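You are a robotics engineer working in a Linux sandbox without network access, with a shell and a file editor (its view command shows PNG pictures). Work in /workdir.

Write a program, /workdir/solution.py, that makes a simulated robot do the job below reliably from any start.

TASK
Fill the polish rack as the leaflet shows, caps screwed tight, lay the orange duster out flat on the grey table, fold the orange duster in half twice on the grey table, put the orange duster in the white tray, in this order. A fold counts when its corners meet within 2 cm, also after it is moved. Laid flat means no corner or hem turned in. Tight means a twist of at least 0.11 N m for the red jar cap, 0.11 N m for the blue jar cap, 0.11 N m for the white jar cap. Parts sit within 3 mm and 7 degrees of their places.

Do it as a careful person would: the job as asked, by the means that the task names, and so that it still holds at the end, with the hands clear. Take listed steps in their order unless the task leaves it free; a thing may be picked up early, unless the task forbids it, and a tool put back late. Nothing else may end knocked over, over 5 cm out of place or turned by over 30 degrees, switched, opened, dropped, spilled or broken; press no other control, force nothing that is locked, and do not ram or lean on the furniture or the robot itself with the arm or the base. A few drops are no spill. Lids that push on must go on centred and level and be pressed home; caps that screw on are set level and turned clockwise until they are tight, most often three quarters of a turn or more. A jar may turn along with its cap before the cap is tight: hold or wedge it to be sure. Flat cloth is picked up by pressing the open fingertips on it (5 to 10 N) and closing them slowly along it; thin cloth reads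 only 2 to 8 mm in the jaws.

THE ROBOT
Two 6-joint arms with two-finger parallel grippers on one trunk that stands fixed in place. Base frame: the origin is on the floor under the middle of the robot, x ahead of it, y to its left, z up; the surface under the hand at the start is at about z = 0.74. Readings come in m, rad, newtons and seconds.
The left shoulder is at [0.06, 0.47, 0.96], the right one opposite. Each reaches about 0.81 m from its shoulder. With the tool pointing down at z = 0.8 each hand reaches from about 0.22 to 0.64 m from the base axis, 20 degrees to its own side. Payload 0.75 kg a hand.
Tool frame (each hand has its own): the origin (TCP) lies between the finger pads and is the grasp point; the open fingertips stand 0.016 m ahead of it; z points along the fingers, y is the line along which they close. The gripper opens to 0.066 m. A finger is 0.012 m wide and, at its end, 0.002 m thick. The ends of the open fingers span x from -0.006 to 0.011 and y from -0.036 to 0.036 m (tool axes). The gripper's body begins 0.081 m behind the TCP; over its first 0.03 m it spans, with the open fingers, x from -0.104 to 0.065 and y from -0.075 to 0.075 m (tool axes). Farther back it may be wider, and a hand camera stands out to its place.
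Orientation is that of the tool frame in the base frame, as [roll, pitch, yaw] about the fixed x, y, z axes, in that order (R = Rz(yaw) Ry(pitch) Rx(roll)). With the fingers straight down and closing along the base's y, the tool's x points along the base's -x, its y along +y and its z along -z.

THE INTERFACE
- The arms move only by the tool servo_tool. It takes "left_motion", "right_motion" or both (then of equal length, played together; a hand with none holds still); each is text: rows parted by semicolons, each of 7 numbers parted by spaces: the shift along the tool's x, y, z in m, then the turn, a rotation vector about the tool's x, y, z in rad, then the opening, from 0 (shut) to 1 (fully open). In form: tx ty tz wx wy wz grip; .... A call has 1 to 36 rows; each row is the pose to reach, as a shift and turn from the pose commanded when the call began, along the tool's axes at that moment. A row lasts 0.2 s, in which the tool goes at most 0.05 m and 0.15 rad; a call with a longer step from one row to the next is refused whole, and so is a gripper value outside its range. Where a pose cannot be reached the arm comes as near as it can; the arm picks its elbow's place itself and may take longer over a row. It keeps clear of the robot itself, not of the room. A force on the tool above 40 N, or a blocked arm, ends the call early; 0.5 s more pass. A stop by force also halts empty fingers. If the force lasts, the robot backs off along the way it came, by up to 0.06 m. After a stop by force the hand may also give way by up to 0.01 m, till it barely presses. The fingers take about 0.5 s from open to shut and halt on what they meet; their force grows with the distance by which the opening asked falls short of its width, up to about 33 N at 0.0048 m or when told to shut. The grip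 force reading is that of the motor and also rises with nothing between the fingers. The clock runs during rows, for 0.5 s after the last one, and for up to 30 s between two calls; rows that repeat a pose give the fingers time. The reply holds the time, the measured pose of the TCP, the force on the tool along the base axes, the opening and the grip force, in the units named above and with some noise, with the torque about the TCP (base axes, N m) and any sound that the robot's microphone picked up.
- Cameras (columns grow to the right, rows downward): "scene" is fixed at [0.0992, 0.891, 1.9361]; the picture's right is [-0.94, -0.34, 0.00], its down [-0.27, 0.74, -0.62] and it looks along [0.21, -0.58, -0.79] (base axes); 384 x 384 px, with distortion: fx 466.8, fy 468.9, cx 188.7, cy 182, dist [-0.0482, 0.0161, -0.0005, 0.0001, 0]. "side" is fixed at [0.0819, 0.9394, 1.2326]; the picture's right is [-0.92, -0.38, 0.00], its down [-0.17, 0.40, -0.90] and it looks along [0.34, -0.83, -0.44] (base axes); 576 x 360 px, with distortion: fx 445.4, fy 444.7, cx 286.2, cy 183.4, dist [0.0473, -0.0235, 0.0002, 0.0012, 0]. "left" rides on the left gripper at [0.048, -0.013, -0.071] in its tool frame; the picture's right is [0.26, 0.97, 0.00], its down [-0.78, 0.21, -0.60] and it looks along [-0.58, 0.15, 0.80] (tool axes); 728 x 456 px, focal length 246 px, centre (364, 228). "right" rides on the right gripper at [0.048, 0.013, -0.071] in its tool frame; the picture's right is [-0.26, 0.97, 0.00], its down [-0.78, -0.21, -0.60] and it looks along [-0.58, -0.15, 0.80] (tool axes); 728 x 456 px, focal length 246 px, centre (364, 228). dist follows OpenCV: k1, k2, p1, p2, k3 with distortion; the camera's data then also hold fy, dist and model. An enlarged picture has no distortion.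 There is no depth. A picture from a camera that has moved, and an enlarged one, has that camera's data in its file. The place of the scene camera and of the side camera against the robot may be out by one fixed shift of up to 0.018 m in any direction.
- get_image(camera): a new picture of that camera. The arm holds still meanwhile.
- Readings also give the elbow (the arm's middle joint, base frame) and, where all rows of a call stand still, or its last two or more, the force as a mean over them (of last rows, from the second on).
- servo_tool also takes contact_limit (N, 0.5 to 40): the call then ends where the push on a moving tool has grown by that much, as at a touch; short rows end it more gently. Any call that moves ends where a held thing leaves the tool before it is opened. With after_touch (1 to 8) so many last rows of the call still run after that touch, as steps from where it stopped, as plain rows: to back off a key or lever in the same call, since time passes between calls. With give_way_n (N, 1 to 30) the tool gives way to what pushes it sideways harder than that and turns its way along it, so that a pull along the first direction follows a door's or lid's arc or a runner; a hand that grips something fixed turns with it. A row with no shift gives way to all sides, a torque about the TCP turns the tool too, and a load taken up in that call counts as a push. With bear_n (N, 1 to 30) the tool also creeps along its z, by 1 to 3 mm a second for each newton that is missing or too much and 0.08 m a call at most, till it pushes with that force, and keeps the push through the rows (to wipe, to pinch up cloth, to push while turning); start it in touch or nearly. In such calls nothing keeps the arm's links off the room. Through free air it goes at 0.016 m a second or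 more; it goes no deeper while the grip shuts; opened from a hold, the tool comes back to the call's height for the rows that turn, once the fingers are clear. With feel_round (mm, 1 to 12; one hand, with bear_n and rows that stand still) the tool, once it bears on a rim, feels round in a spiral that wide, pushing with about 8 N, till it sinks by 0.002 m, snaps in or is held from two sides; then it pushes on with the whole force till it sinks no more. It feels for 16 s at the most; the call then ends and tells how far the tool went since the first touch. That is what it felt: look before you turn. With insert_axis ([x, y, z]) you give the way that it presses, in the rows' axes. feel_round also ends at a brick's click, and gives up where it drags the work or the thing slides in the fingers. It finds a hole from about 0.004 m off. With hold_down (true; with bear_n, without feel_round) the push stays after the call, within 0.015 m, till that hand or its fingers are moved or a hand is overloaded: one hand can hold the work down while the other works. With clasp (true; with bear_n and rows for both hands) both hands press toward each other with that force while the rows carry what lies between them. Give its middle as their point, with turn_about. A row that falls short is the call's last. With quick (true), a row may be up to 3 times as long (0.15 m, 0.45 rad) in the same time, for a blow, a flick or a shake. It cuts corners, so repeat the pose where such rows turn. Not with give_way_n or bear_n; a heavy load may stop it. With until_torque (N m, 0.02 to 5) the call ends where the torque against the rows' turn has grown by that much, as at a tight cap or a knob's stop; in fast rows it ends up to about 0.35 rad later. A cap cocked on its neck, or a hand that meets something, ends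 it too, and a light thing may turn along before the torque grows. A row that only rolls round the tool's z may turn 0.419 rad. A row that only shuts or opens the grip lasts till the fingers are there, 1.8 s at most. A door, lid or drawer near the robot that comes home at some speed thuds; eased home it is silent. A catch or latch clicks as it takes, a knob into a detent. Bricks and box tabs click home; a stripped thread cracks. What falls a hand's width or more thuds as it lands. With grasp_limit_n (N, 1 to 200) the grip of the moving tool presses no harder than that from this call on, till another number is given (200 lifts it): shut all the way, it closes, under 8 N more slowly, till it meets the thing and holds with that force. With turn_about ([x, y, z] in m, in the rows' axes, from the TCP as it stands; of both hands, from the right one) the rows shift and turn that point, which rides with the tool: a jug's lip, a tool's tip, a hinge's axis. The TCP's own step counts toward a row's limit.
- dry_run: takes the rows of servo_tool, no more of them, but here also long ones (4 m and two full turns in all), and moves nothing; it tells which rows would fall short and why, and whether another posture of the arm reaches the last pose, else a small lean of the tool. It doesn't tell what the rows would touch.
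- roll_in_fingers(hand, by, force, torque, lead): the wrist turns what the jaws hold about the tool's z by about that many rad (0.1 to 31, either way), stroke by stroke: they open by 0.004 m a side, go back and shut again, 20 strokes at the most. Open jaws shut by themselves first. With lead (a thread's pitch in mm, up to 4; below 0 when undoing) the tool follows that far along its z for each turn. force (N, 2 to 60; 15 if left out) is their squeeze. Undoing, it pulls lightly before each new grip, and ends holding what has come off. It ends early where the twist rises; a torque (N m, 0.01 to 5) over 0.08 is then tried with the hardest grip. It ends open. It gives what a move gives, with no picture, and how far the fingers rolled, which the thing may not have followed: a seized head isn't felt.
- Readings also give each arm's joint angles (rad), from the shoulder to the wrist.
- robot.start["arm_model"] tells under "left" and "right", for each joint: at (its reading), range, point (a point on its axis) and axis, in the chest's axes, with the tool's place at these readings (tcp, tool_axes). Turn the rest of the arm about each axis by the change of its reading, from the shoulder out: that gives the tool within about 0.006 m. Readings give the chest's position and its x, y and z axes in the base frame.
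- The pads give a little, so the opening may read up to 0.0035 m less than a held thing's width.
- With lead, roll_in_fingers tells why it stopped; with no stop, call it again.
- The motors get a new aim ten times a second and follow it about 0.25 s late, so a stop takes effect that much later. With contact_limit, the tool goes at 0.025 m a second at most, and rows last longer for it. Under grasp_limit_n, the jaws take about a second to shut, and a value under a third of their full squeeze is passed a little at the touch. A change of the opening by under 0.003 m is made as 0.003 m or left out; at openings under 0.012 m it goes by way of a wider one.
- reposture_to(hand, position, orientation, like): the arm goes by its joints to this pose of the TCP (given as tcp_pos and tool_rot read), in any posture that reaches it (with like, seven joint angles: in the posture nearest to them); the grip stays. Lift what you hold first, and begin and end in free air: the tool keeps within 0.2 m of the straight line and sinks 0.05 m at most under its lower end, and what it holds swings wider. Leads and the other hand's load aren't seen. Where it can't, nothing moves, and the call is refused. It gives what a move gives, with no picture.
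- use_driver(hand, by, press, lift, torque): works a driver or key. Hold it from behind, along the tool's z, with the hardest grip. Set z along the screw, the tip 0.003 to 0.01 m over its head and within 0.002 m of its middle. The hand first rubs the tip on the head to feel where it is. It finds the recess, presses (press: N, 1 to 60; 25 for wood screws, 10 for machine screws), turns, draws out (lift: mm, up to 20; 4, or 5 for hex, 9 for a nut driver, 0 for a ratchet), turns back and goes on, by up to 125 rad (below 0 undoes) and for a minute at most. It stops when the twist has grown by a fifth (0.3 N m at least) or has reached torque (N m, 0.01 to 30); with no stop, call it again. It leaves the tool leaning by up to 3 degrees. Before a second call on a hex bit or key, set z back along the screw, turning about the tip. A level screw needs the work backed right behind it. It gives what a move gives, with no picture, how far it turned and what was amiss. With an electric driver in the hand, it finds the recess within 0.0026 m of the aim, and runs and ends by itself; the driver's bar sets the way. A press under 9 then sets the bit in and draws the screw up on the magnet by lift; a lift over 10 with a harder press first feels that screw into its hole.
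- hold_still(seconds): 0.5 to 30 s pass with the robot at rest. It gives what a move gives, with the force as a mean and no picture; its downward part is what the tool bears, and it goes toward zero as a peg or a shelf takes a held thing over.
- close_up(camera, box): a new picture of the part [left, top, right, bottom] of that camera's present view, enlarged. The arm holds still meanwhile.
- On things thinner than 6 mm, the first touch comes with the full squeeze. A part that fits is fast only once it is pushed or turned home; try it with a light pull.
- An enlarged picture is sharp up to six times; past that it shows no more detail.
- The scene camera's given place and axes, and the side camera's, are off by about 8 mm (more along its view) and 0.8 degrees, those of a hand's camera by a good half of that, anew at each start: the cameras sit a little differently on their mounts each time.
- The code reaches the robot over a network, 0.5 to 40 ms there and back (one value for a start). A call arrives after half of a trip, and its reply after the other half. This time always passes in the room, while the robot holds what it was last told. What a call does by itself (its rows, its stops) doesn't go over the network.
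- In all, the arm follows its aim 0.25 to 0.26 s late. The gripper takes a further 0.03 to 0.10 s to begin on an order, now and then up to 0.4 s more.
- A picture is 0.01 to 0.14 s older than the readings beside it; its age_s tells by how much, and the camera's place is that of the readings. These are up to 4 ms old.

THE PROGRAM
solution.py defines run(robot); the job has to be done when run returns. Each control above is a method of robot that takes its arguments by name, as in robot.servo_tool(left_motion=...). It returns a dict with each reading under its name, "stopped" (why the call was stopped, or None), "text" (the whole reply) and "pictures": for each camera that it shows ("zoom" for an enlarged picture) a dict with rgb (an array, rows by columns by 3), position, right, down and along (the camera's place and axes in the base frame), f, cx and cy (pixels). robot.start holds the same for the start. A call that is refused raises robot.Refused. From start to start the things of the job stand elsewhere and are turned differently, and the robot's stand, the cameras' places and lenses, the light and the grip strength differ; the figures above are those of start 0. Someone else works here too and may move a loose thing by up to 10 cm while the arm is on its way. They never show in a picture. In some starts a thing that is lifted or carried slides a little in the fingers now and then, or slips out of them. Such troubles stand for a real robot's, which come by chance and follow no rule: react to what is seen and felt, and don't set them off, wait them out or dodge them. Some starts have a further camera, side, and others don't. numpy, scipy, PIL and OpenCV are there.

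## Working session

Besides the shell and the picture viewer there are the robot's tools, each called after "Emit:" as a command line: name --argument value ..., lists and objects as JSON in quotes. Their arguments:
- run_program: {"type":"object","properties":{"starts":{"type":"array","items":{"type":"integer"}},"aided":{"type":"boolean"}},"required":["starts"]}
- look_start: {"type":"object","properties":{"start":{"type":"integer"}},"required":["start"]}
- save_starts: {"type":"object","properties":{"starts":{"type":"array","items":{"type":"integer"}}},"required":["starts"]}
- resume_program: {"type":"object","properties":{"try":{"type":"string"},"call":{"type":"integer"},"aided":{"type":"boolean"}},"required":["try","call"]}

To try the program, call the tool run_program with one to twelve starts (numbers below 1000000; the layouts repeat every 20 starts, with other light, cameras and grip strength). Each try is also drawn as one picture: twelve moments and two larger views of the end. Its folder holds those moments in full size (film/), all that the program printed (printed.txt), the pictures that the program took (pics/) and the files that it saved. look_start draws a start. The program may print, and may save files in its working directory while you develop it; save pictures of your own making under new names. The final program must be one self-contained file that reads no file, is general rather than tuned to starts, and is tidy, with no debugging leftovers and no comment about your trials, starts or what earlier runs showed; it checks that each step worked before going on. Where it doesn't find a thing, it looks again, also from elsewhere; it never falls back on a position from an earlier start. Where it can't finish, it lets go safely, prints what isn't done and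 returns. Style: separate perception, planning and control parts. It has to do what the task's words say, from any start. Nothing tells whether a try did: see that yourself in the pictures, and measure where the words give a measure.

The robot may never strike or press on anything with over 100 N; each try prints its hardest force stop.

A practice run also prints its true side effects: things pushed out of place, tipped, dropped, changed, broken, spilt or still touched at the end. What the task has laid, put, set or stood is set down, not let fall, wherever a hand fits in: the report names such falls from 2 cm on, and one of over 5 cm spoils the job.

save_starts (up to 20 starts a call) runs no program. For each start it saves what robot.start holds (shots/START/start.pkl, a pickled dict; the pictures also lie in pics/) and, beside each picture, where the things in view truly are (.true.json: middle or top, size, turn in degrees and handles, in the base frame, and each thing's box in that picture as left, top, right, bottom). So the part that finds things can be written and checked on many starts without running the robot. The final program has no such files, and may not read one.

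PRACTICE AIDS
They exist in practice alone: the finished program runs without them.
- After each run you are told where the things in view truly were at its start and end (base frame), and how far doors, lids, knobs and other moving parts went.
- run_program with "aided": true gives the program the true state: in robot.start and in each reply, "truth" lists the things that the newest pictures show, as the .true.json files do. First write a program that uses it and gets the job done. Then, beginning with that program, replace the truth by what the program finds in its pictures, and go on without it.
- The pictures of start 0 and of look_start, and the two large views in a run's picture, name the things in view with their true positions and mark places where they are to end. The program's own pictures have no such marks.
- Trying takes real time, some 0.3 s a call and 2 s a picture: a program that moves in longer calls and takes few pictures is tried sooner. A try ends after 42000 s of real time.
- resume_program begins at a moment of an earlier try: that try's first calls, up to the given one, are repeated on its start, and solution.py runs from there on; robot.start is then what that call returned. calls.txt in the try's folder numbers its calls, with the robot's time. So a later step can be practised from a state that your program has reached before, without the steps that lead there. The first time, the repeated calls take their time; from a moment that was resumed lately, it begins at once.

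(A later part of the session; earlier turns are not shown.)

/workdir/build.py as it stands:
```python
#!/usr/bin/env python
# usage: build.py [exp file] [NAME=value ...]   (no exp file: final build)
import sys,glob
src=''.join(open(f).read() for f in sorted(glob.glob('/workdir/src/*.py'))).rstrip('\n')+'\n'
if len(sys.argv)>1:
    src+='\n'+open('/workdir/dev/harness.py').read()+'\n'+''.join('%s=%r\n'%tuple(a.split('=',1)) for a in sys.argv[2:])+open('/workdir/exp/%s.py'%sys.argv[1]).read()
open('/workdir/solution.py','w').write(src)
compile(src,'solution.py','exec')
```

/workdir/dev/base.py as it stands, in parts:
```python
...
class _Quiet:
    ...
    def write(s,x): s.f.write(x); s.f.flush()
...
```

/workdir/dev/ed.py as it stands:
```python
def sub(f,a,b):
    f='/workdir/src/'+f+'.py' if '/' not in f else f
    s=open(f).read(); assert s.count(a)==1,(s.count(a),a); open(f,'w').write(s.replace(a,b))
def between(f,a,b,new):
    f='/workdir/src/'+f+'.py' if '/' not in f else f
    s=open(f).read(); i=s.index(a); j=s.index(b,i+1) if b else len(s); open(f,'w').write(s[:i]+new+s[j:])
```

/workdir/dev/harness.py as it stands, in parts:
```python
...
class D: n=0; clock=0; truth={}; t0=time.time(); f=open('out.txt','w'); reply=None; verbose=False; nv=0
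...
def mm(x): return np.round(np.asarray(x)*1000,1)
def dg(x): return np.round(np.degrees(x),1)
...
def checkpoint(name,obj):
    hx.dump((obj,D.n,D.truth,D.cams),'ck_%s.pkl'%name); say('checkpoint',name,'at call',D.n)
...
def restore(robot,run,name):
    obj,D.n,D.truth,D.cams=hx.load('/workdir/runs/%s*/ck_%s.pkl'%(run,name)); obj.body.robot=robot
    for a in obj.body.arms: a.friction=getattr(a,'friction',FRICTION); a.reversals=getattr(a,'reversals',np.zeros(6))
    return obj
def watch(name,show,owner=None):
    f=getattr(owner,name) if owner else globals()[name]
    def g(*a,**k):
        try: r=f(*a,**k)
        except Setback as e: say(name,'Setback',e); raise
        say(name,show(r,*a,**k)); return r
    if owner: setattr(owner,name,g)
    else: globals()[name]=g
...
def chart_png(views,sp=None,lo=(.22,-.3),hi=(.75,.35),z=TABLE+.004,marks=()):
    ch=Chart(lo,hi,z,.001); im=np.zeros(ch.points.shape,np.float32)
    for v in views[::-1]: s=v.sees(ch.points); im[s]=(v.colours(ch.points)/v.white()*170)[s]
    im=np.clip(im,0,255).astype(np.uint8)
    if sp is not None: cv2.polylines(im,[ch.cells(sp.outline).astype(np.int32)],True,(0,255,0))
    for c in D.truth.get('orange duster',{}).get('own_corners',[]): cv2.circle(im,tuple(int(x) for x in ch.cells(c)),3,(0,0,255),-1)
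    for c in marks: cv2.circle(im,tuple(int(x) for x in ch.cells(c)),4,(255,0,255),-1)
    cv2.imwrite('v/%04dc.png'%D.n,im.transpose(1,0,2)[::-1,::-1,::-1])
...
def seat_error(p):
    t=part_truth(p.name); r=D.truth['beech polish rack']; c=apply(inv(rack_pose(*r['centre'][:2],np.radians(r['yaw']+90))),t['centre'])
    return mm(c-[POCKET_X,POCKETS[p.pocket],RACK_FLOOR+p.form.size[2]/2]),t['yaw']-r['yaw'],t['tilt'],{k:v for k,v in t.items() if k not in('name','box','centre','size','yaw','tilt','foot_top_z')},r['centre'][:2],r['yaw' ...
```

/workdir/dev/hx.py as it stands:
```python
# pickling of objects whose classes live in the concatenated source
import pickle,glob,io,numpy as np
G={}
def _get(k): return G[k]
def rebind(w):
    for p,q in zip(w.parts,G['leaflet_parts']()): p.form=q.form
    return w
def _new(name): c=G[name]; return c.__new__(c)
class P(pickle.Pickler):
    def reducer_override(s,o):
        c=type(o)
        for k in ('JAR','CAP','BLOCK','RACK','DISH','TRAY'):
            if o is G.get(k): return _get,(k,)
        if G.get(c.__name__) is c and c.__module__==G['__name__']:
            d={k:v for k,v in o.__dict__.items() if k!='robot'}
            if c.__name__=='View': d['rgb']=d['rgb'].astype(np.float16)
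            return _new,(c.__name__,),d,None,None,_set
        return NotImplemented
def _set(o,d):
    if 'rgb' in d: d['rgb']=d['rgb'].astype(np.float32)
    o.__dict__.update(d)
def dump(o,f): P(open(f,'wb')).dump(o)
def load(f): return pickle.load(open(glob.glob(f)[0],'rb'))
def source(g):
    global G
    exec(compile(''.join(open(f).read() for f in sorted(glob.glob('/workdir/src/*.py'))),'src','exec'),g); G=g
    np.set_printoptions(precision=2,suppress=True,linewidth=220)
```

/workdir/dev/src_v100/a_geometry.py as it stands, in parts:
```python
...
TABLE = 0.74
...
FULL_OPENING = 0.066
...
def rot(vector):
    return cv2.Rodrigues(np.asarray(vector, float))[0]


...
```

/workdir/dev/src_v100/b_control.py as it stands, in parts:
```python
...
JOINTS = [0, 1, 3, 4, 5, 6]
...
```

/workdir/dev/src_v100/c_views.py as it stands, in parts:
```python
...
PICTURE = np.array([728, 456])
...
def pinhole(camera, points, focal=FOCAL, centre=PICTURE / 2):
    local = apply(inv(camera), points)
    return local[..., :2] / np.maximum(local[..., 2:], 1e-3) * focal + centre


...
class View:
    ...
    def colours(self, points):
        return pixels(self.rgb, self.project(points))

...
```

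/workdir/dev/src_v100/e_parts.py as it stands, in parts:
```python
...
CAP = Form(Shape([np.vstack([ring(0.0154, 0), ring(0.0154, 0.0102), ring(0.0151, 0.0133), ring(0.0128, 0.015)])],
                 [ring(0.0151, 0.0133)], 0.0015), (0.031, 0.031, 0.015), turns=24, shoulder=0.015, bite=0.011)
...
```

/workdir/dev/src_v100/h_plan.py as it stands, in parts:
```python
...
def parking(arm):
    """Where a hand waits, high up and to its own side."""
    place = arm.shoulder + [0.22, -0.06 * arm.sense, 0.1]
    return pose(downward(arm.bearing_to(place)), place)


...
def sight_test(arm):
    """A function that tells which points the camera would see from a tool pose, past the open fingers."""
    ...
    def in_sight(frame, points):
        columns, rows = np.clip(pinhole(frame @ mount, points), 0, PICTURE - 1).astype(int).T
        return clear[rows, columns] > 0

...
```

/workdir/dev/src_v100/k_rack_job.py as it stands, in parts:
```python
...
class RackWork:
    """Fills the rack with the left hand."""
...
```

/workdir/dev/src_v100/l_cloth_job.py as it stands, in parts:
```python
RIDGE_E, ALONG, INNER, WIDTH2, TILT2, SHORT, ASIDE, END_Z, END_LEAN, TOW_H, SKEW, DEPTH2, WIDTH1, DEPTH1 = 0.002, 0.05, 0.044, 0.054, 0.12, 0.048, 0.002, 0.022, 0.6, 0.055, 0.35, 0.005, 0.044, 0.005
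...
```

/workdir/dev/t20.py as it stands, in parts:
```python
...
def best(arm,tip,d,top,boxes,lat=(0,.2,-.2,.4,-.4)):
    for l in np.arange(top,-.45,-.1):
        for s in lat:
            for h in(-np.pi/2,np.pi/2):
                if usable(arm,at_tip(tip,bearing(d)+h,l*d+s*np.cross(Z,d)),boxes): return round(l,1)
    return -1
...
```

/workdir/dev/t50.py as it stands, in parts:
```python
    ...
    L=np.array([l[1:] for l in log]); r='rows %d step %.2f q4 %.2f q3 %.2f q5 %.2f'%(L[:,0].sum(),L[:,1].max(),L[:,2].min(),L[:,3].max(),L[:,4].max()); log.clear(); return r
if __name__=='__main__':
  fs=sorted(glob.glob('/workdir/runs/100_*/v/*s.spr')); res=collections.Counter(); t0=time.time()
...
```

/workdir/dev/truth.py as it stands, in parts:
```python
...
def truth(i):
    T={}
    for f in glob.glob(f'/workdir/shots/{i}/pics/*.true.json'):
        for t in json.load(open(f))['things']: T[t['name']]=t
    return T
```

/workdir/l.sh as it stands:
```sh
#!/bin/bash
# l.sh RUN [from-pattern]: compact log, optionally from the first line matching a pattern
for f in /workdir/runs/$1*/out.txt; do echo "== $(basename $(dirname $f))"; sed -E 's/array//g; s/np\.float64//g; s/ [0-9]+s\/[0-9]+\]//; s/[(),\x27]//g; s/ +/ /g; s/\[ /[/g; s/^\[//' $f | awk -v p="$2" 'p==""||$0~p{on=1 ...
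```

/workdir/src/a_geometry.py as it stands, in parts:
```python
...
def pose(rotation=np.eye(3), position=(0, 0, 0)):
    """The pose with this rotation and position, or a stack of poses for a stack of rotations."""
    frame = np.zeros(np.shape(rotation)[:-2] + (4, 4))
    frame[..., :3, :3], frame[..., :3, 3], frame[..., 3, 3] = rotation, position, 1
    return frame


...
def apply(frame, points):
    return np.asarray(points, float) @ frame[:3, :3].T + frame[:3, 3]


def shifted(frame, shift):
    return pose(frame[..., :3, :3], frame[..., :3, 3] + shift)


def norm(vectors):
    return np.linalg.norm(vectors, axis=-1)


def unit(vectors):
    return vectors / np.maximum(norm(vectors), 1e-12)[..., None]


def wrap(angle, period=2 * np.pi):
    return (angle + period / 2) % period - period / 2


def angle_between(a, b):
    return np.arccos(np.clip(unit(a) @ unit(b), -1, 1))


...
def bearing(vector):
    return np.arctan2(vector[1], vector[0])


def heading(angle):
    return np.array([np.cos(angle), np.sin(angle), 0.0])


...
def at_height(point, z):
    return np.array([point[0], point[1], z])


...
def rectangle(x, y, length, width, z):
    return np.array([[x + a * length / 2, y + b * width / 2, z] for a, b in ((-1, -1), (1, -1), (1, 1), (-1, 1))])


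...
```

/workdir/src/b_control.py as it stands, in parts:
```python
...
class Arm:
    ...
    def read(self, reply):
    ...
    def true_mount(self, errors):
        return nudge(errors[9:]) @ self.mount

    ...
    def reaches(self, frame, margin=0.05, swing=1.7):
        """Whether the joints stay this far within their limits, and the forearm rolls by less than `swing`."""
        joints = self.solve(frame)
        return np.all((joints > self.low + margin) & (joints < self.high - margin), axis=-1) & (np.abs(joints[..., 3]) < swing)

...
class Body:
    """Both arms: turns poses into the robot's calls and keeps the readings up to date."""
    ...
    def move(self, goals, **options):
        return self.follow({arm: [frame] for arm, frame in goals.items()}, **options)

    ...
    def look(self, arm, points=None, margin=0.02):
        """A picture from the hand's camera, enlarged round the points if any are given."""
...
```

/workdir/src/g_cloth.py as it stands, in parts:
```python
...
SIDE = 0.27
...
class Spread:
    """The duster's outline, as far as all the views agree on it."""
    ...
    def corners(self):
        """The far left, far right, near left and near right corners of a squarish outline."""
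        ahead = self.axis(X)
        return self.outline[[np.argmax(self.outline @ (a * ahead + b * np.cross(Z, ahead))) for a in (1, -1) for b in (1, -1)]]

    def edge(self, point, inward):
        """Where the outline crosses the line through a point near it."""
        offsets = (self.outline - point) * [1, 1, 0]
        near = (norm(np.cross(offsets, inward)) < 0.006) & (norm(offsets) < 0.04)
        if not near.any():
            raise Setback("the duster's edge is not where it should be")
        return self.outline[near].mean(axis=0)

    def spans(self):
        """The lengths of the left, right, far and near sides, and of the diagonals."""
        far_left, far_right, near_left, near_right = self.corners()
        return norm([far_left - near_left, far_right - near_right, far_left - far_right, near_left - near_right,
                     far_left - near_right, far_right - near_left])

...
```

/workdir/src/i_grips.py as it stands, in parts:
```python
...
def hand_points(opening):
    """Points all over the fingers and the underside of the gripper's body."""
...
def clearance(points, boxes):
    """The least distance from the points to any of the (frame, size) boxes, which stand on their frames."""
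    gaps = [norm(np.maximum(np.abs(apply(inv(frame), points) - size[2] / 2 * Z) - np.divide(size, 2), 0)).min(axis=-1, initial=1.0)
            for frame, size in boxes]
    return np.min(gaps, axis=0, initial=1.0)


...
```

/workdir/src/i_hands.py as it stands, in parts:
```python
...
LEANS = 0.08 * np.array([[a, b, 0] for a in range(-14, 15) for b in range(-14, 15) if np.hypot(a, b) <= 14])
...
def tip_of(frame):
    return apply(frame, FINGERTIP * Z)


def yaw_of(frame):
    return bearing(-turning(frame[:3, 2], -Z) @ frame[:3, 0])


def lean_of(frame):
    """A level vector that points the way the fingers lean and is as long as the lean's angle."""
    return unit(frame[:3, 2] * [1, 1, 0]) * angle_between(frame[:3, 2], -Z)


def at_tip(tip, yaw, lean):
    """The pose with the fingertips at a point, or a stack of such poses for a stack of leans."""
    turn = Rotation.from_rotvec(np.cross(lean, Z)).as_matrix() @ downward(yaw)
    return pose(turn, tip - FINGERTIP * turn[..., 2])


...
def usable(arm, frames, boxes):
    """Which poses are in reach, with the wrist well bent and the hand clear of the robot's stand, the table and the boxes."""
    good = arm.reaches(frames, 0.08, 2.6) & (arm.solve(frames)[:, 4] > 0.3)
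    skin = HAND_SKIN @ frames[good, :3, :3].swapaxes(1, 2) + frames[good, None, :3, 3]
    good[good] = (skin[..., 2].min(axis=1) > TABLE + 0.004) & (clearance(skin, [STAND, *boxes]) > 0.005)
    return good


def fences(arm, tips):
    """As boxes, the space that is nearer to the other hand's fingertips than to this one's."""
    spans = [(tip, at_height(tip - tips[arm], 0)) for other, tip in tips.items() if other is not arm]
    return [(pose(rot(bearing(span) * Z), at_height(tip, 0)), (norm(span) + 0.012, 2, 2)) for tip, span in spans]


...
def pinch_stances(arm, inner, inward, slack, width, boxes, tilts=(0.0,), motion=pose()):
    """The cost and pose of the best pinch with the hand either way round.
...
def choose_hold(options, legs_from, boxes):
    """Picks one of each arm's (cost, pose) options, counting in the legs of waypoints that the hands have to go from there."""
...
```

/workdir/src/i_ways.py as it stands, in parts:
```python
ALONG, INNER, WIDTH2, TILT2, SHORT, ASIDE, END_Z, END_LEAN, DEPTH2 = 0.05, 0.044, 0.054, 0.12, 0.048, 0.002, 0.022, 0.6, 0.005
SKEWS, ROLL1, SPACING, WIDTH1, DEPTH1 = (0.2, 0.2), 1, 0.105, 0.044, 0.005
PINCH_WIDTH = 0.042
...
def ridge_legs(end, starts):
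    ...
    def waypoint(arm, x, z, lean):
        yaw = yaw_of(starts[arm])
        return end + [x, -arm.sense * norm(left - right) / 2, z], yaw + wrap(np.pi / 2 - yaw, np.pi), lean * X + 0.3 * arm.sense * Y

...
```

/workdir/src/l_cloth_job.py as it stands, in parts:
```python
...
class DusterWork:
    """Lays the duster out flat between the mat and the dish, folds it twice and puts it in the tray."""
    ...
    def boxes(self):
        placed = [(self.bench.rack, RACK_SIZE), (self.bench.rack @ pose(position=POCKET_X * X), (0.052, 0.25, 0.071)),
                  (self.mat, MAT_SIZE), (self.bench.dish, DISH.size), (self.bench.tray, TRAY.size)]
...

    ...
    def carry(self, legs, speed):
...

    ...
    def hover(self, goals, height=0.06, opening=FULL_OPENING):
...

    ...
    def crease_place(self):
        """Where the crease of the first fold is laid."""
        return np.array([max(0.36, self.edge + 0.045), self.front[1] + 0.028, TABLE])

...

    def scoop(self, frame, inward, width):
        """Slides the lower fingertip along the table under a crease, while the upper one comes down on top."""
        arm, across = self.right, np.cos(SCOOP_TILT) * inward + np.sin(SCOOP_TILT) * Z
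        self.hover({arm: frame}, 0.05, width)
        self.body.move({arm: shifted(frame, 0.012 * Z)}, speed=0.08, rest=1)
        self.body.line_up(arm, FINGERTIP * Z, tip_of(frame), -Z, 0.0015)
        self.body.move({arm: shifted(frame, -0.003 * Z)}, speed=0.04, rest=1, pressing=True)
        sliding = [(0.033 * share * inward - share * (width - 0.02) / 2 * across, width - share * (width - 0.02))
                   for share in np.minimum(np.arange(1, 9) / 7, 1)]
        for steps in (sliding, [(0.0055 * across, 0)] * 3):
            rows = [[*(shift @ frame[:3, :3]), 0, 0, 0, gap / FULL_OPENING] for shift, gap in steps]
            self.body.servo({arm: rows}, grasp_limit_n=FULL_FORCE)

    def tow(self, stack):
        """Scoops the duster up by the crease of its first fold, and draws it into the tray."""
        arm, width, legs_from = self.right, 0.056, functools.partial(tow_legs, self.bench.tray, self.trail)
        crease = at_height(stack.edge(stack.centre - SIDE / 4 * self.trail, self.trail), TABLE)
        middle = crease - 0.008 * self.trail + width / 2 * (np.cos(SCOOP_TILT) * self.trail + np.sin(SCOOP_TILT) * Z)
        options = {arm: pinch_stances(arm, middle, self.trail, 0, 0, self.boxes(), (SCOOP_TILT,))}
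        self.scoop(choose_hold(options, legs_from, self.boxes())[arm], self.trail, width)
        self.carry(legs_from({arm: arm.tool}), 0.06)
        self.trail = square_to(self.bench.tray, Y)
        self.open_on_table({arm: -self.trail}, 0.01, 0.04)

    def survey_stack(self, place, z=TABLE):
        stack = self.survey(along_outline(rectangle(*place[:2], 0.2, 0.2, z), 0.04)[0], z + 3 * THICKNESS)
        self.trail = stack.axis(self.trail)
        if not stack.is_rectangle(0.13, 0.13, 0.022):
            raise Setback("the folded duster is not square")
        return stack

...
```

```bash
cd /workdir && python - <<'E'
exec(open('/workdir/dev/ed.py').read())
f='l_cloth_job'
sub(f,'max(0.36, self.edge + 0.045)','max(0.345, self.edge + 0.045)')
between(f,'    def scoop(self','        self.hover({arm: frame}, 0.05','''    def scoop(self, frame, crease):
        """Slides the lower fingertip along the table under a crease, while the upper one comes down on top."""
        arm, width, across = self.right, 0.056, frame[:3, 1] * np.sign(frame[2, 1])
        frame = shifted(frame, crease - 0.008 * self.trail + width / 2 * across - tip_of(frame))
''')
sub(f,'0.033 * share * inward','0.033 * share * self.trail')
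between(f,'        arm, width, legs_from = self.right, 0.056','        self.carry(legs_from({arm: arm.tool}), 0.06)','''        arm, legs_from = self.right, functools.partial(tow_legs, self.bench.tray, self.trail)
        crease = at_height(stack.edge(stack.centre - SIDE / 4 * self.trail, self.trail), TABLE)
        options = pinch_stances(arm, crease + 0.013 * self.trail + 0.019 * Z, self.trail, 0, 0, self.boxes(), (SCOOP_TILT, 0.65, 0.55))
        self.scoop(choose_hold({arm: options}, legs_from, self.boxes())[arm], crease)
''')
sub('i_ways','lean * X + 0.3 * arm.sense * Y','END1 * lean * X + 0.3 * arm.sense * Y')
sub('i_ways','WIDTH1, DEPTH1 = (0.2, 0.2), 1, 0.105, 0.044, 0.005','WIDTH1, DEPTH1, END1 = (0.2, 0.2), 1, 0.105, 0.044, 0.005, 1')
E
python dev/t51.py 1 | cut -c1-8,30-; cat src/c_views.py | sed -n 1,120p
```

```text
520 0520 y-102 l11>-102 y78 l11>78 | rows 130 step 0.22 q4 0.36 q3 1.85 q5 1.29 END y-90 l42>-17 y90 l42>17 y-0 l21>-49 y-6 l43>84
521 04834 y83 l11>-97 y83 l11>83 | rows 144 step 0.23 q4 0.35 q3 1.49 q5 2.76 END y90 l15>-32 y90 l42>17 y-0 l24>-41 y-6 l43>84
522 0503 y-101 l11>-101 y79 l11>79 | rows 130 step 0.23 q4 0.37 q3 1.69 q5 1.24 END y-90 l42>-17 y90 l42>17 y-0 l27>-70 y-6 l36>68
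523 0501y-100 l11>-100 y80 l11>80 | rows 130 step 0.23 q4 0.43 q3 1.82 q5 1.17 END y-90 l42>-17 y90 l42>17 y0 l17>-74 y-6 l40>56
524 0676y-101 l11>-101 y79 l11>79 | rows 126 step 0.23 q4 0.31 q3 1.99 q5 1.40 END y-90 l42>-17 y90 l42>17 y-0 l30>-81 y-6 l43>84
526 0606 5 y-96 l11>-96 y84 l11>84 | rows 126 step 0.22 q4 0.42 q3 1.65 q5 1.16 END y-90 l42>-17 y90 l42>17 y0 l21>-77 y-6 l44>78
529 0582 y-100 l11>-100 y80 l11>80 | rows 118 step 0.22 q4 0.41 q3 1.69 q5 1.16 END y-90 l42>-17 y90 l42>17 y-0 l21>-77 y-6 l40>71
531 0714 7 y-95 l11>-95 y85 l11>85 | rows 122 step 0.23 q4 0.40 q3 1.72 q5 1.26 END y-90 l42>-17 y90 l42>17 y-0 l21>-77 y-6 l40>71
533 0668] -10 X no hold 0.018 -0.002 END
535 0524-6 y-107 l34>-107 y73 l11>73 | rows 122 step 0.23 q4 0.32 q3 2.04 q5 1.47 END y-90 l42>-17 y90 l42>17 y-0 l25>-90 y-6 l39>77
538 0739-1 y-102 l11>-102 y78 l11>78 | rows 122 step 0.23 q4 0.34 q3 1.65 q5 1.28 END y-90 l42>-17 y90 l42>17 y0 l27>-70 y-6 l44>78
539 0959X no hold 0.004 0.079 END
# ======================================================================================
# Perception: pictures and edges
# ======================================================================================

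PICTURE = np.array([728, 456])
FOCAL = 246.0
FAINTEST_EDGE = 2.5
# Cross-sections of a finger, from its tip back: tool z, half width, thickness.
FINGER = np.array([[17, 6.5, 3], [-22, 12, 24], [-30, 13, 35], [-40, 14, 42], [-56, 16, 42]]) / 1000


def camera_pose(picture):
    axes = np.column_stack([picture["right"], picture["down"], picture["along"]])
    return pose(Rotation.from_matrix(axes).as_matrix(), picture["position"])


def zoom_box(camera, points, margin):
    """The part of a hand camera's view that holds the points, with a margin round them."""
    local = apply(inv(camera), np.atleast_2d(points))
    depth = np.maximum(local[:, 2:], 0.02)
    where, spread = FOCAL * local[:, :2] / depth, FOCAL * margin * norm(local)[:, None] / depth ** 2
    low, high = (where - spread).min(axis=0), (where + spread).max(axis=0)
    half = np.clip(np.max((high - low) / PICTURE), 1 / 6, 1) * PICTURE / 2
    middle = np.clip((PICTURE + low + high) / 2, half, PICTURE - half)
    return [int(round(value)) for value in (*(middle - half), *(middle + half))]


def pixels(image, where):
    """Interpolates an image at an array of (column, row) places."""
    flat = (where.reshape(-1, 2) - 0.5).astype(np.float32)
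    count = len(flat)
    grid = np.resize(flat, (-(-count // 1024), 1024, 2))
    values = cv2.remap(image, grid, None, cv2.INTER_LINEAR, borderMode=cv2.BORDER_CONSTANT)
    return values.reshape(-1, *image.shape[2:])[:count].reshape(*where.shape[:-1], *image.shape[2:])


def pinhole(camera, points, focal=FOCAL, centre=PICTURE / 2):
    local = apply(inv(camera), points)
    return local[..., :2] / np.maximum(local[..., 2:], 1e-3) * focal + centre


def clear_of_fingers(mount, opening, focal=FOCAL, centre=PICTURE / 2):
    """A mask of the pixels that the fingers leave clear."""
    clear = np.zeros(PICTURE[::-1], np.uint8)
    clear[2:-2, 2:-2] = 1
    for side in (-1, 1):
        sections = [[[x, side * (opening / 2 + y), z] for x in (-half, half) for y in (-0.0007, thick)]
                    for z, half, thick in FINGER]
        sections.append([[x, side * (opening / 2 + y), -0.06] for x in (0.02, 0.03) for y in (0, 0.05)])
        for a, b in zip(sections, sections[1:]):
            corners = np.clip(pinhole(mount, a + b, focal, centre), -2e4, 2e4)
            cv2.fillConvexPoly(clear, cv2.convexHull(corners.astype(np.int32)), 0)
    return clear


def line_field(colours, blur):
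    """How clearly each pixel lies on an edge, as a vector at twice the angle of the edge's normal."""
    shades = np.log(cv2.GaussianBlur(colours, (0, 0), blur / 2) + 0.08).astype(np.float32)
    slopes = (cv2.Sobel(shades, -1, 1, 0) + 1j * cv2.Sobel(shades, -1, 0, 1)) * blur
    lines = (slopes ** 2).mean(axis=2) / ((np.abs(slopes) ** 2).mean(axis=2) + 0.3)
    return cv2.GaussianBlur(np.dstack([lines.real, lines.imag]).astype(np.float32), (0, 0), blur)


def line_vectors(tangents):
    """What line_field holds at edges that run in these directions."""
    angles = 2 * bearing(tangents.T) + np.pi
    return np.column_stack([np.cos(angles), np.sin(angles)])


class View:
    """A hand camera's picture, with the camera's calibrated pose and the parts that the fingers leave clear."""

    def __init__(self, picture, arm):
        self.rgb = cv2.GaussianBlur(picture["rgb"].astype(np.float32), (0, 0), 0.8)
        self.focal, self.centre = picture["f"], np.array([picture["cx"], picture["cy"]])
        self.joints, self.opening = arm.joints, arm.opening
        self.aim = inv(arm.reported @ arm.mount) @ camera_pose(picture)
        self.locate(arm)

    def locate(self, arm):
        self.tool = arm.true_tool(self.joints, arm.errors)
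        self.camera = self.tool @ arm.true_mount(arm.errors) @ self.aim
        self.clear = clear_of_fingers(inv(self.tool) @ self.camera, self.opening, self.focal, self.centre)

    @property
    def eye(self):
        return self.camera[:3, 3]

    def project(self, points, camera=None):
        return pinhole(self.camera if camera is None else camera, points, self.focal, self.centre)

    def on_plane(self, where, z):
        flat = (np.asarray(where, float) - self.centre) / self.focal
        rays = np.concatenate([flat, np.ones_like(flat[..., :1])], axis=-1) @ self.camera[:3, :3].T
        return self.eye + rays * (z - self.eye[2]) / np.minimum(rays[..., 2:], -1e-3)

    def hide(self, points):
        """Marks what lies behind a thing as out of sight."""
        cv2.fillConvexPoly(self.clear, cv2.convexHull(np.clip(self.project(points), -2e4, 2e4).astype(np.int32)), 0)

    def sees(self, points, margin=0.0):
        """Which points are in sight, by a margin in radians."""
        size = 1 + 2 * round(margin * self.focal)
        return pixels(cv2.erode(self.clear, np.ones((size, size))) if margin else self.clear, self.project(points)) > 0

    def colours(self, points):
        return pixels(self.rgb, self.project(points))

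    def white(self):
        """The colour of the grey table, which fills much of the view, in this picture's light."""
        colours = self.rgb[::4, ::4][self.clear[::4, ::4] > 0]
        greys = colours[np.ptp(colours, axis=1) < 0.3 * colours.max(axis=1)]
        if len(greys) < 50:
            return np.full(3, 160.0)
        light = greys.sum(axis=1)
        return np.median(greys[light > 0.75 * np.percentile(light, 90)], axis=0)

    def tints(self, points):
        """Red against green, blue against green, and brightness, as logarithms relative to the table's grey."""
        logs = np.log(self.colours(points) / self.white() + 0.02)
```

```bash
cd /workdir && cat > exp/lg.py <<'E'
# compact logging of the whole job
import json
def start_no():
    import re; return int(re.search(r'start(\d+)',os.getcwd()).group(1))
_print=print
def print(*a,**k): _print(*a,**k) if k else say('PRINT',*a)
def I(x): return np.round(np.asarray(x)*1000).astype(int).tolist()
def fl(F): return '%s y%.0f'%(mm(F[:2,3]),dg(bearing(F[:3,0])))
def describe(T): return 'y%.0f l%.0f>%.0f'%(dg(yaw_of(T)),dg(norm(lean_of(T))),dg(bearing(T[:3,2])))
def C4(): return np.array(D.truth['orange duster']['own_corners'])
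def ordered(C): c=C.mean(0); return C[[np.argmax((C-c)@d) for d in ([1,1,0],[1,-1,0],[-1,1,0],[-1,-1,0])]]
_Spread=Spread.__init__
def _init(s,views,*a,**k): _Spread(s,views,*a,**k); D.views=views
Spread.__init__=_init
for kv in globals().get('P','').split(','):
    if kv: globals()[kv.split('=')[0]]=float(kv.split('=')[1])
D.order=None; D.stage='spread'; D.rec={}
def has_truth(): return 'orange duster' in D.truth
def label():
    C=C4(); o=np.argsort(-C[:,1]); L=sorted(o[:2],key=lambda i:C[i,2]); R=sorted(o[2:],key=lambda i:C[i,2]); return [L[0],L[1],R[1],R[0]]
def label_flat():
    C=C4(); c=C.mean(0); return [int(np.argmax((C-c)@d)) for d in ([-1,1,0],[1,1,0],[1,-1,0],[-1,-1,0])]
def true_max(): C=C4(); return 1000*norm((C[:,None]-C)[...,:2]).max()
def offs():
    C=C4()[D.order]; d=C-C[0]; t=D.truth['orange duster']; r=unit((C.mean(0)-t['centre'])*[1,1,0]); out=rot(np.pi/4*Z)@r; side=rot(-np.pi/4*Z)@r
    return 'out',I(d@out)[1:],'side',I(d@side)[1:],'z',I(d[1:,2]),'MAX',round(true_max())
def note(key,value): D.rec[key]=value
def note_truth(key):
    if has_truth(): note(key,dict(n=D.n,C=C4()[D.order].tolist(),centre=list(D.truth['orange duster']['centre'])))
def _sv(sp,w,*a,**k):
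    hx.dump((D.views,C4() if has_truth() else None,w,D.stage,D.order,a),'v/%04ds.spr'%D.n); c=sp.centre; h={'spread':.2,'f1':.16}.get(D.stage,.11)
    chart_png(D.views,sp,c[:2]-h,c[:2]+h,sp.outline[0,2]); r=(D.stage,'a%.2f'%(sp.area/SIDE**2))
    if D.stage=='spread':
        if has_truth(): D.order=label_flat(); note_truth('flat')
        return r+((I(sp.spans()),) if sp.area>.93*SIDE**2 else ())
    if not has_truth(): return r+(I(sp.spans()),)
    note_truth(D.stage)
    if D.stage=='f1': C=C4()[D.order]; return r+('L',I(C[1]-C[0]),'R',I(C[2]-C[3]))
    return r+offs()
watch('survey',lambda *a,**k:_sv(*a,**k),DusterWork)
def stage(name,tag,ck=None):
    f=getattr(DusterWork,name)
    def g(w,*a):
        D.stage=tag
        if ck: w.sp=a[0] if a else None; w.order=D.order; checkpoint('%s%d'%(ck,D.n),w)
        return f(w,*a)
    setattr(DusterWork,name,g)
_say=say
def say(*a):
    if not (a[0] in('checkpoint',) or a[-1] is None): _say(*a)
stage('spread_out','spread','sp'); stage('fold_once','f1','flat'); stage('fold_twice','f2','strip'); stage('put_away','shove','stack'); stage('tow','tow','staged')
def _pin(r,w,G,*a):
    o=[float(mm(x.opening)) for x in G]; note('pinch_'+D.stage,o); note('pose_'+D.stage,[describe(x.tool) for x in G]); return o
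watch('pinch',_pin,DusterWork)
watch('slide',lambda r,w,p,f,g:(p.name,I((g-f)[:2,3]),'miss',I((r-g)[:2,3])),DusterWork)
watch('far_left_corner',lambda r,w,e:(note_truth('held'),note('target',[r[0].tolist(),r[1].tolist()]),I(r[0]-e)[:2],round(dg(bearing(r[1]))),float(mm(w.right.opening)))[2:],DusterWork)
watch('make_room',lambda r,w:(I([w.edge,w.mat[1,3]-.145]),'front',I(w.front[:2]),'dish',fl(w.homes[0]),'tray',fl(w.homes[1])),DusterWork)
_oot=DusterWork.open_on_table
def _o(w,aw,*a):
    if D.stage!='spread': note('end_'+D.stage,[(describe(x.tool),I(tip_of(x.tool)-TABLE*Z),float(mm(x.opening))) for x in aw])
    _oot(w,aw,*a)
DusterWork.open_on_table=_o
def seat_line(w,p):
    if not D.truth: return None
    if p.form is not CAP: e=seat_error(p); return p.name[:6],e[0],round(wrap(e[1],90)),e[2]
    t=D.truth[p.name.replace('cap','jar cap')]; j=D.truth[p.pocket+' compound jar']; return p.name[:5],mm(np.subtract(t['centre'],j['centre'])),t['tilt']
_put=RackWork.put_in
def _pi(w,p):
    checkpoint('part%d'%D.n,w); _put(w,p); D.seats=getattr(D,'seats',[])+[seat_line(w,p)]
    if p is w.parts[-1]: say('SEATS',D.seats)
RackWork.put_in=_pi
class Cap(BaseException): pass
_cl=Body.call
def _capped(s,control,**kw):
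    if time.time()-D.t0>60*globals().get('MINUTES',100) and D.stage=='spread': raise Cap()
    r=_cl(s,control,**kw)
    for a in s.arms:
        q=r.get(a.side+'_joint angles')
        if q is not None and (np.abs(np.array(q)[JOINTS]-a.joints).max()>.15 or q[5]<.1): say('JOINTS',a.side,q,a.joints)
    return r
Body.call=_capped
def flush(why=''):
    note('why',str(why)); open('rec.txt','a').write(json.dumps(D.rec,default=float)+'\n'); D.rec={}
def side_view(w,arm,target,azimuth,elevation,distance,radius=.035):
    """dev: zoom on a target from a direction"""
    want=np.cos(elevation)*heading(azimuth)+np.sin(elevation)*Z; eye=target+distance*want; in_sight=sight_test(arm); m=arm.true_mount(arm.errors)[:3,3]; best=None; P=target+rectangle(0,0,2*radius,2*radius,0)
    for dy in np.arange(-1.2,1.21,.2):
        turns=at_tip(Z,azimuth+np.pi+dy,LEANS[norm(LEANS)<.8])[:,:3,:3]; F=pose(turns,eye-turns@m); good=usable(arm,F,w.boxes())&arm.reaches(F)&(F[:,2,3]>TABLE+.06)
        for T in sorted(F[good],key=lambda T:T[2,2])[:40]:
            if in_sight(T,P).all():
                c=norm(pinhole(T@arm.true_mount(arm.errors),target)-PICTURE/2)/600+norm(lean_of(T))
                if best is None or c<best[0]: best=c,T
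                break
    if best is None: return None
    w.body.move({arm:best[1]}|{o:parking(o) for o in w.arms if o is not arm},grip=1,rest=1); return w.body.look(arm,P,.005)
E
cat > exp/z1.py <<'E'
exec(open('/workdir/exp/lg.py').read())
def main(robot):
    w=restore(robot,'101_start432','stack203'); D.order=w.order; c=w.sp.corners()[0]; c[2]=TABLE+.01; say(offs(),I(c))
    for az,el,d in((0,90,.16),(45,60,.17),(45,35,.24),(90,35,.24),(135,35,.24),(0,40,.22),(225,45,.2)):
        for arm in w.arms:
            v=side_view(w,arm,c,np.radians(az),np.radians(el),d)
            if v is not None: say(az,el,arm.side,D.n); break
E
./build.py z1
```

```text
(no output)
```

Emit:
resume_program --try "101_start432" --call 203 --aided true

```text
start 432: the program ran to its end; ended at 533 s after 15 calls; force stops 0; side effects: none; picture: runs/109_start432/film.png
truly, at the start (base frame, m): coarse compound jar middle [0.435, 0.298, 0.773], turned -90.0 degrees; fine compound jar middle [0.435, 0.236, 0.773], turned -90.0 degrees; finish compound jar middle [0.308, 0.334, 0.77], turned 165.0 degrees; rough sanding block middle [0.4, 0.143, 0.774], turned -90.0 degrees; smooth sanding block middle [0.317, 0.408, 0.768], turned -57.0 degrees; red jar cap middle [0.365, 0.236, 0.753], turned 90.0 degrees; blue jar cap middle [0.379, 0.411, 0.751], turned -79.0 degrees; white jar cap middle [0.365, 0.298, 0.753], turned 90.0 degrees; orange duster middle [0.384, -0.404, 0.764], its own corners [[0.398, -0.385, 0.747], [0.457, -0.465, 0.75], [0.434, -0.369, 0.789], [0.293, -0.292, 0.782]], 31% lying open; grey table top [0.598, -0.055, 0.74], turned -90.0 degrees; linen tray top [0.657, -0.419, 0.744], turned -97.0 degrees; hard rubber board middle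 [0.46, 0.255, 0.743], turned -90.0 degrees; beech polish rack middle [0.53, 0.255, 0.759], turned -90.0 degrees
truly, at the end (base frame, m): coarse compound jar middle [0.435, 0.298, 0.773], turned -90.0 degrees; fine compound jar middle [0.435, 0.236, 0.773], turned -90.0 degrees; finish compound jar middle [0.308, 0.334, 0.77], turned 165.0 degrees; rough sanding block middle [0.4, 0.143, 0.774], turned -90.0 degrees; smooth sanding block middle [0.317, 0.408, 0.768], turned -57.0 degrees; red jar cap middle [0.365, 0.236, 0.753], turned 90.0 degrees; blue jar cap middle [0.379, 0.411, 0.751], turned -79.0 degrees; white jar cap middle [0.365, 0.298, 0.753], turned 90.0 degrees; orange duster middle [0.41, -0.161, 0.751], its own corners [[0.47, -0.1, 0.743], [0.468, -0.09, 0.748], [0.473, -0.088, 0.756], [0.468, -0.103, 0.762]], 27% lying open; grey table top [0.598, -0.055, 0.74], turned -90.0 degrees; linen tray top [0.657, -0.419, 0.744], turned -97.0 degrees; blue dish middle [0.411, -0.412, 0.755], turned -91.0 degrees; white tray middle [0.657, -0.419, 0.752], turned -97.0 degrees; polish leaflet middle [0.825, -0.055, 0.873], turned -90.0 degrees; hard rubber board middle [0.46, 0.255, 0.743], turned -90.0 degrees; beech polish rack middle [0.53, 0.255, 0.759], turned -90.0 degrees
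```

```bash
cd /workdir && ./l.sh 109; cat > /tmp/m.py <<'E'
import sys,glob,os; sys.path.insert(0,'/workdir/dev')
import hx; hx.source(globals())
ims=[]
for f in sorted(glob.glob('/workdir/runs/109_*/v/*.pkl')):
    v=hx.load(f); im=np.clip(v.rgb,0,255).astype(np.uint8)[...,::-1]; im=cv2.resize(im,(546,342)); cv2.putText(im,f[-8:-4],(5,15),0,.5,(0,0,0)); ims.append(im)
while len(ims)%3: ims.append(ims[0]*0)
cv2.imwrite('/workdir/view/m.png',np.vstack([np.hstack(ims[i:i+3]) for i in range(0,len(ims),3)]))
E
python /tmp/m.py
```

```text
== 109_start432
203 out [10 12 -3] side [-2 4 -2] z [5 13 19] MAX 16 [451 -106 750]
206 0 90 right 206
210 45 60 left 210
212 45 35 left 212
214 90 35 left 214
216 135 35 left 216
218 225 45 right 218
```

View /workdir/view/m.png

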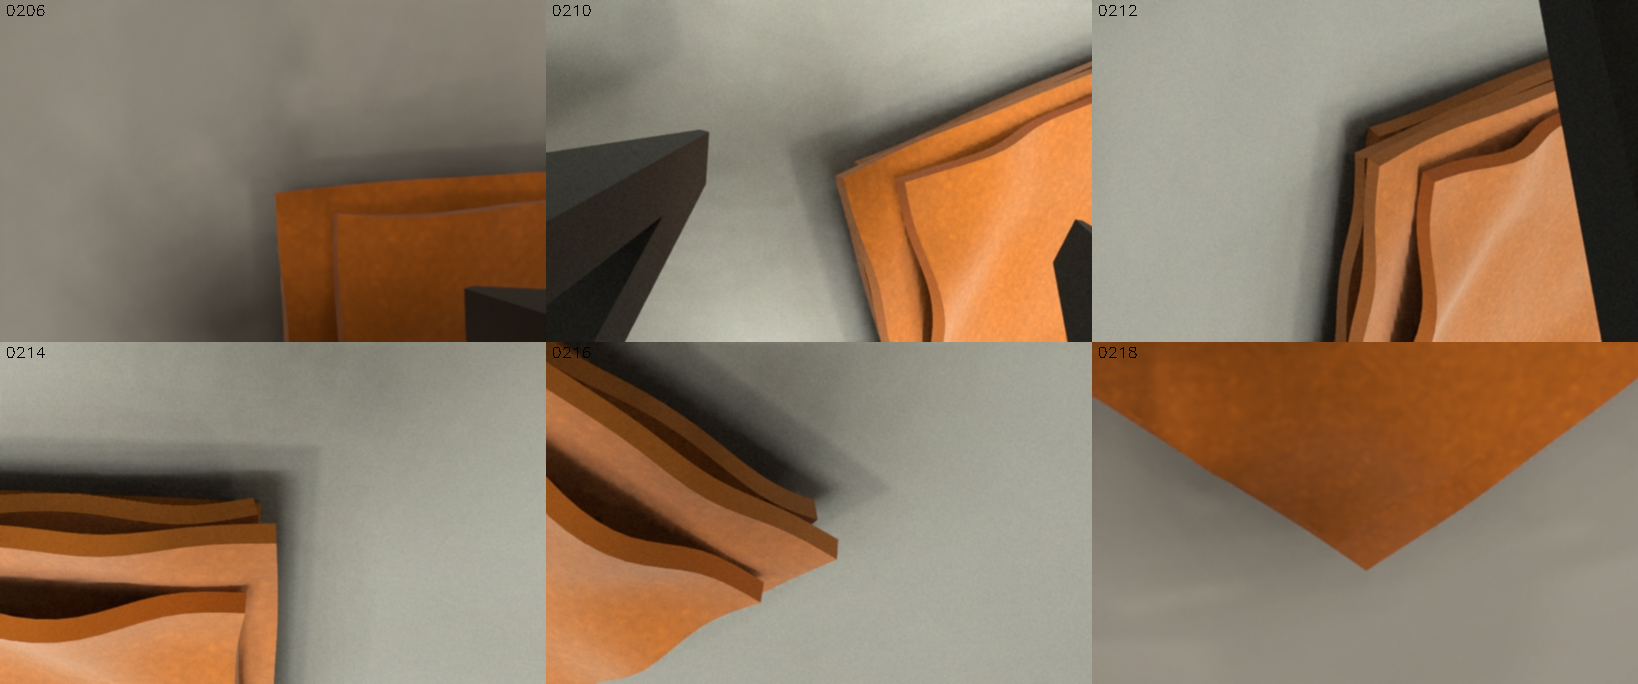

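```bash
cd /workdir
python - <<'E'
exec(open('/workdir/dev/ed.py').read())
sub('i_hands','def fences(','''def low_vantage(arm, target, azimuth, boxes, lowest=0.4):
    """A pose from which the camera looks at a point from one side, from as low as it can; None if there is none."""
    eye, in_sight = arm.true_mount(arm.errors)[:3, 3], sight_test(arm)
    leans = LEANS[norm(LEANS) < 0.5]
    turns = np.vstack([at_tip(Z, azimuth + np.pi + swing, leans)[:, :3, :3] for swing in (0, -0.2, 0.2)])
    turns = turns[np.argsort(turns[:, 2, 2], kind="stable")]
    for elevation, distance in itertools.product(np.arange(lowest, 0.8, 0.1), (0.21, 0.17, 0.26)):
        place = target + distance * (np.cos(elevation) * heading(azimuth) + np.sin(elevation) * Z)
        frames = pose(turns, place - turns @ eye)
        for frame in frames[usable(arm, frames, boxes) & arm.reaches(frames) & arm.reaches(shifted(frames, 0.06 * Z))]:
            fingers = apply(frame, hand_points(FULL_OPENING))
            if (fingers[:, 2].min() > TABLE + 0.02 and clearance(fingers, boxes) > 0.012
                    and in_sight(frame, target + rectangle(0, 0, 0.04, 0.04, 0)).all()):
                return frame
    return None


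def fences(''')
sub('l_cloth_job','    def survey_stack(','''    def side_view(self, target, azimuth, lowest=0.4):
        """An enlarged picture of a point from low down at one side; None if neither hand gets there."""
        for arm in sorted(self.arms, key=lambda arm: norm(target + 0.2 * heading(azimuth) - arm.shoulder)):
            frame = low_vantage(arm, target, azimuth, self.boxes(), lowest)
            if frame is not None:
                self.hover({arm: frame})
                self.body.move({arm: frame}, rest=2)
                view = self.body.look(arm, target + rectangle(0, 0, 0.06, 0.06, 0), 0.005)
                self.body.move({arm: shifted(frame, 0.06 * Z)})
                return view
        return None

    def survey_stack(''')
E
python - <<'E'
s=open('/workdir/exp/lg.py').read(); s=s[:s.index('def side_view')]+'''def inspect_dev(w,stack,z,plan):
    t=w.trail; o=np.cross(Z,t); c=at_height(stack.outline[np.argmax(stack.outline@(t+o))],z+.01)-.004*(t+o); V=[]
    for phi,low in plan:
        v=w.side_view(c,bearing(t)+np.radians(phi),low)
        if v is not None: V.append((phi,v))
    hx.dump((V,C4()[D.order] if has_truth() else None,c,t,D.stage),'v/%04di.ins'%D.n); say('inspected',[(p,round(90-dg(angle_between(v.eye-c,Z)))) for p,v in V])
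'''
open('/workdir/exp/lg.py','w').write(s)
E
cat > exp/z1.py <<'E'
exec(open('/workdir/exp/lg.py').read())
def main(robot):
    w=restore(robot,'101_start432','staged229'); D.order=w.order; D.stage='tow'; stack=w.sp; say(offs())
    inspect_dev(w,stack,TABLE,[(p,.35) for p in(-40,-20,20,45,70,110)])
    w.tow(stack); stack=w.survey_stack(w.bench.tray[:3,3],TABLE+.004)
    inspect_dev(w,stack,TABLE+.004,[(p,.5) for p in(-40,-20,20,45,70,110)])
E
./build.py z1
cat > dev/im.py <<'E'
"""montage of inspection views, rectified: python dev/im.py glob [cols]"""
import sys,glob,os; sys.path.insert(0,'/workdir/dev')
import hx; hx.source(globals())
def rect(v,c,cell=.00025,hu=.035,hz=(-.025,.03)):
    n=unit(at_height(v.eye-c,0)); u=np.cross(Z,n); U,Zs=np.meshgrid(np.arange(-hu,hu,cell),np.arange(hz[1],hz[0],-cell)); return v.colours(c+U[...,None]*u+Zs[...,None]*Z),u
if __name__=='__main__':
    ims=[]
    for f in sorted(glob.glob('/workdir/runs/'+sys.argv[1])):
        V,C,c,t,stage=hx.load(f)
        for p,v in V:
            im,u=rect(v,c); im=np.ascontiguousarray((255*(np.clip(im,0,255)/255)**.7).astype(np.uint8)[...,::-1]); cv2.putText(im,'%s %d %s'%(f[-9:-5],p,np.round((C-C[0])@u*1000).astype(int)[1:]),(3,12),0,.4,(255,255,255)); ims.append(im)
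    k=int(sys.argv[2]) if len(sys.argv)>2 else 6
    while len(ims)%k: ims.append(ims[0]*0)
    cv2.imwrite('/workdir/view/m.png',np.vstack([np.hstack(ims[i:i+k]) for i in range(0,len(ims),k)]))
E
```

```text
(no output)
```

Emit:
resume_program --try "101_start432" --call 229 --aided true

```text
start 432: the program ran to its end; ended at 619 s after 54 calls; force stops 0; side effects: none; picture: runs/110_start432/film.png
truly, at the start (base frame, m): coarse compound jar middle [0.435, 0.298, 0.773], turned -90.0 degrees; fine compound jar middle [0.435, 0.236, 0.773], turned -90.0 degrees; finish compound jar middle [0.308, 0.334, 0.77], turned 165.0 degrees; rough sanding block middle [0.4, 0.143, 0.774], turned -90.0 degrees; smooth sanding block middle [0.317, 0.408, 0.768], turned -57.0 degrees; red jar cap middle [0.365, 0.236, 0.753], turned 90.0 degrees; blue jar cap middle [0.379, 0.411, 0.751], turned -79.0 degrees; white jar cap middle [0.365, 0.298, 0.753], turned 90.0 degrees; orange duster middle [0.384, -0.404, 0.764], its own corners [[0.398, -0.385, 0.747], [0.457, -0.465, 0.75], [0.434, -0.369, 0.789], [0.293, -0.292, 0.782]], 31% lying open; grey table top [0.598, -0.055, 0.74], turned -90.0 degrees; linen tray top [0.657, -0.419, 0.744], turned -97.0 degrees; hard rubber board middle [0.46, 0.255, 0.743], turned -90.0 degrees; beech polish rack middle [0.53, 0.255, 0.759], turned -90.0 degrees
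truly, at the end (base frame, m): coarse compound jar middle [0.435, 0.298, 0.773], turned -90.0 degrees; fine compound jar middle [0.435, 0.236, 0.773], turned -90.0 degrees; finish compound jar middle [0.308, 0.334, 0.77], turned 165.0 degrees; rough sanding block middle [0.4, 0.143, 0.774], turned -90.0 degrees; smooth sanding block middle [0.317, 0.408, 0.768], turned -57.0 degrees; red jar cap middle [0.365, 0.236, 0.753], turned 90.0 degrees; blue jar cap middle [0.379, 0.411, 0.751], turned -79.0 degrees; white jar cap middle [0.365, 0.298, 0.753], turned 90.0 degrees; orange duster middle [0.649, -0.408, 0.756], its own corners [[0.6, -0.334, 0.747], [0.591, -0.335, 0.751], [0.588, -0.334, 0.759], [0.607, -0.335, 0.767]], 28% lying open; grey table top [0.598, -0.055, 0.74], turned -90.0 degrees; linen tray top [0.651, -0.4, 0.744], turned -96.0 degrees; blue dish middle [0.411, -0.412, 0.755], turned -91.0 degrees; white tray middle [0.651, -0.4, 0.752], turned -96.0 degrees
```

```bash
cd /workdir && ./l.sh 110; python dev/im.py '110_*/v/*.ins'
```

```text
== 110_start432
229 out [9 12 -3] side [-1 2 -4] z [5 12 19] MAX 16
245 inspected [20 26 45 21 70 20 110 20]
259 survey tow a0.26 out [9 12 -7] side [-2 -2 0] z [4 12 20] MAX 19
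283 inspected [-40 45 -20 42 20 30 45 30 70 30 110 29]
```

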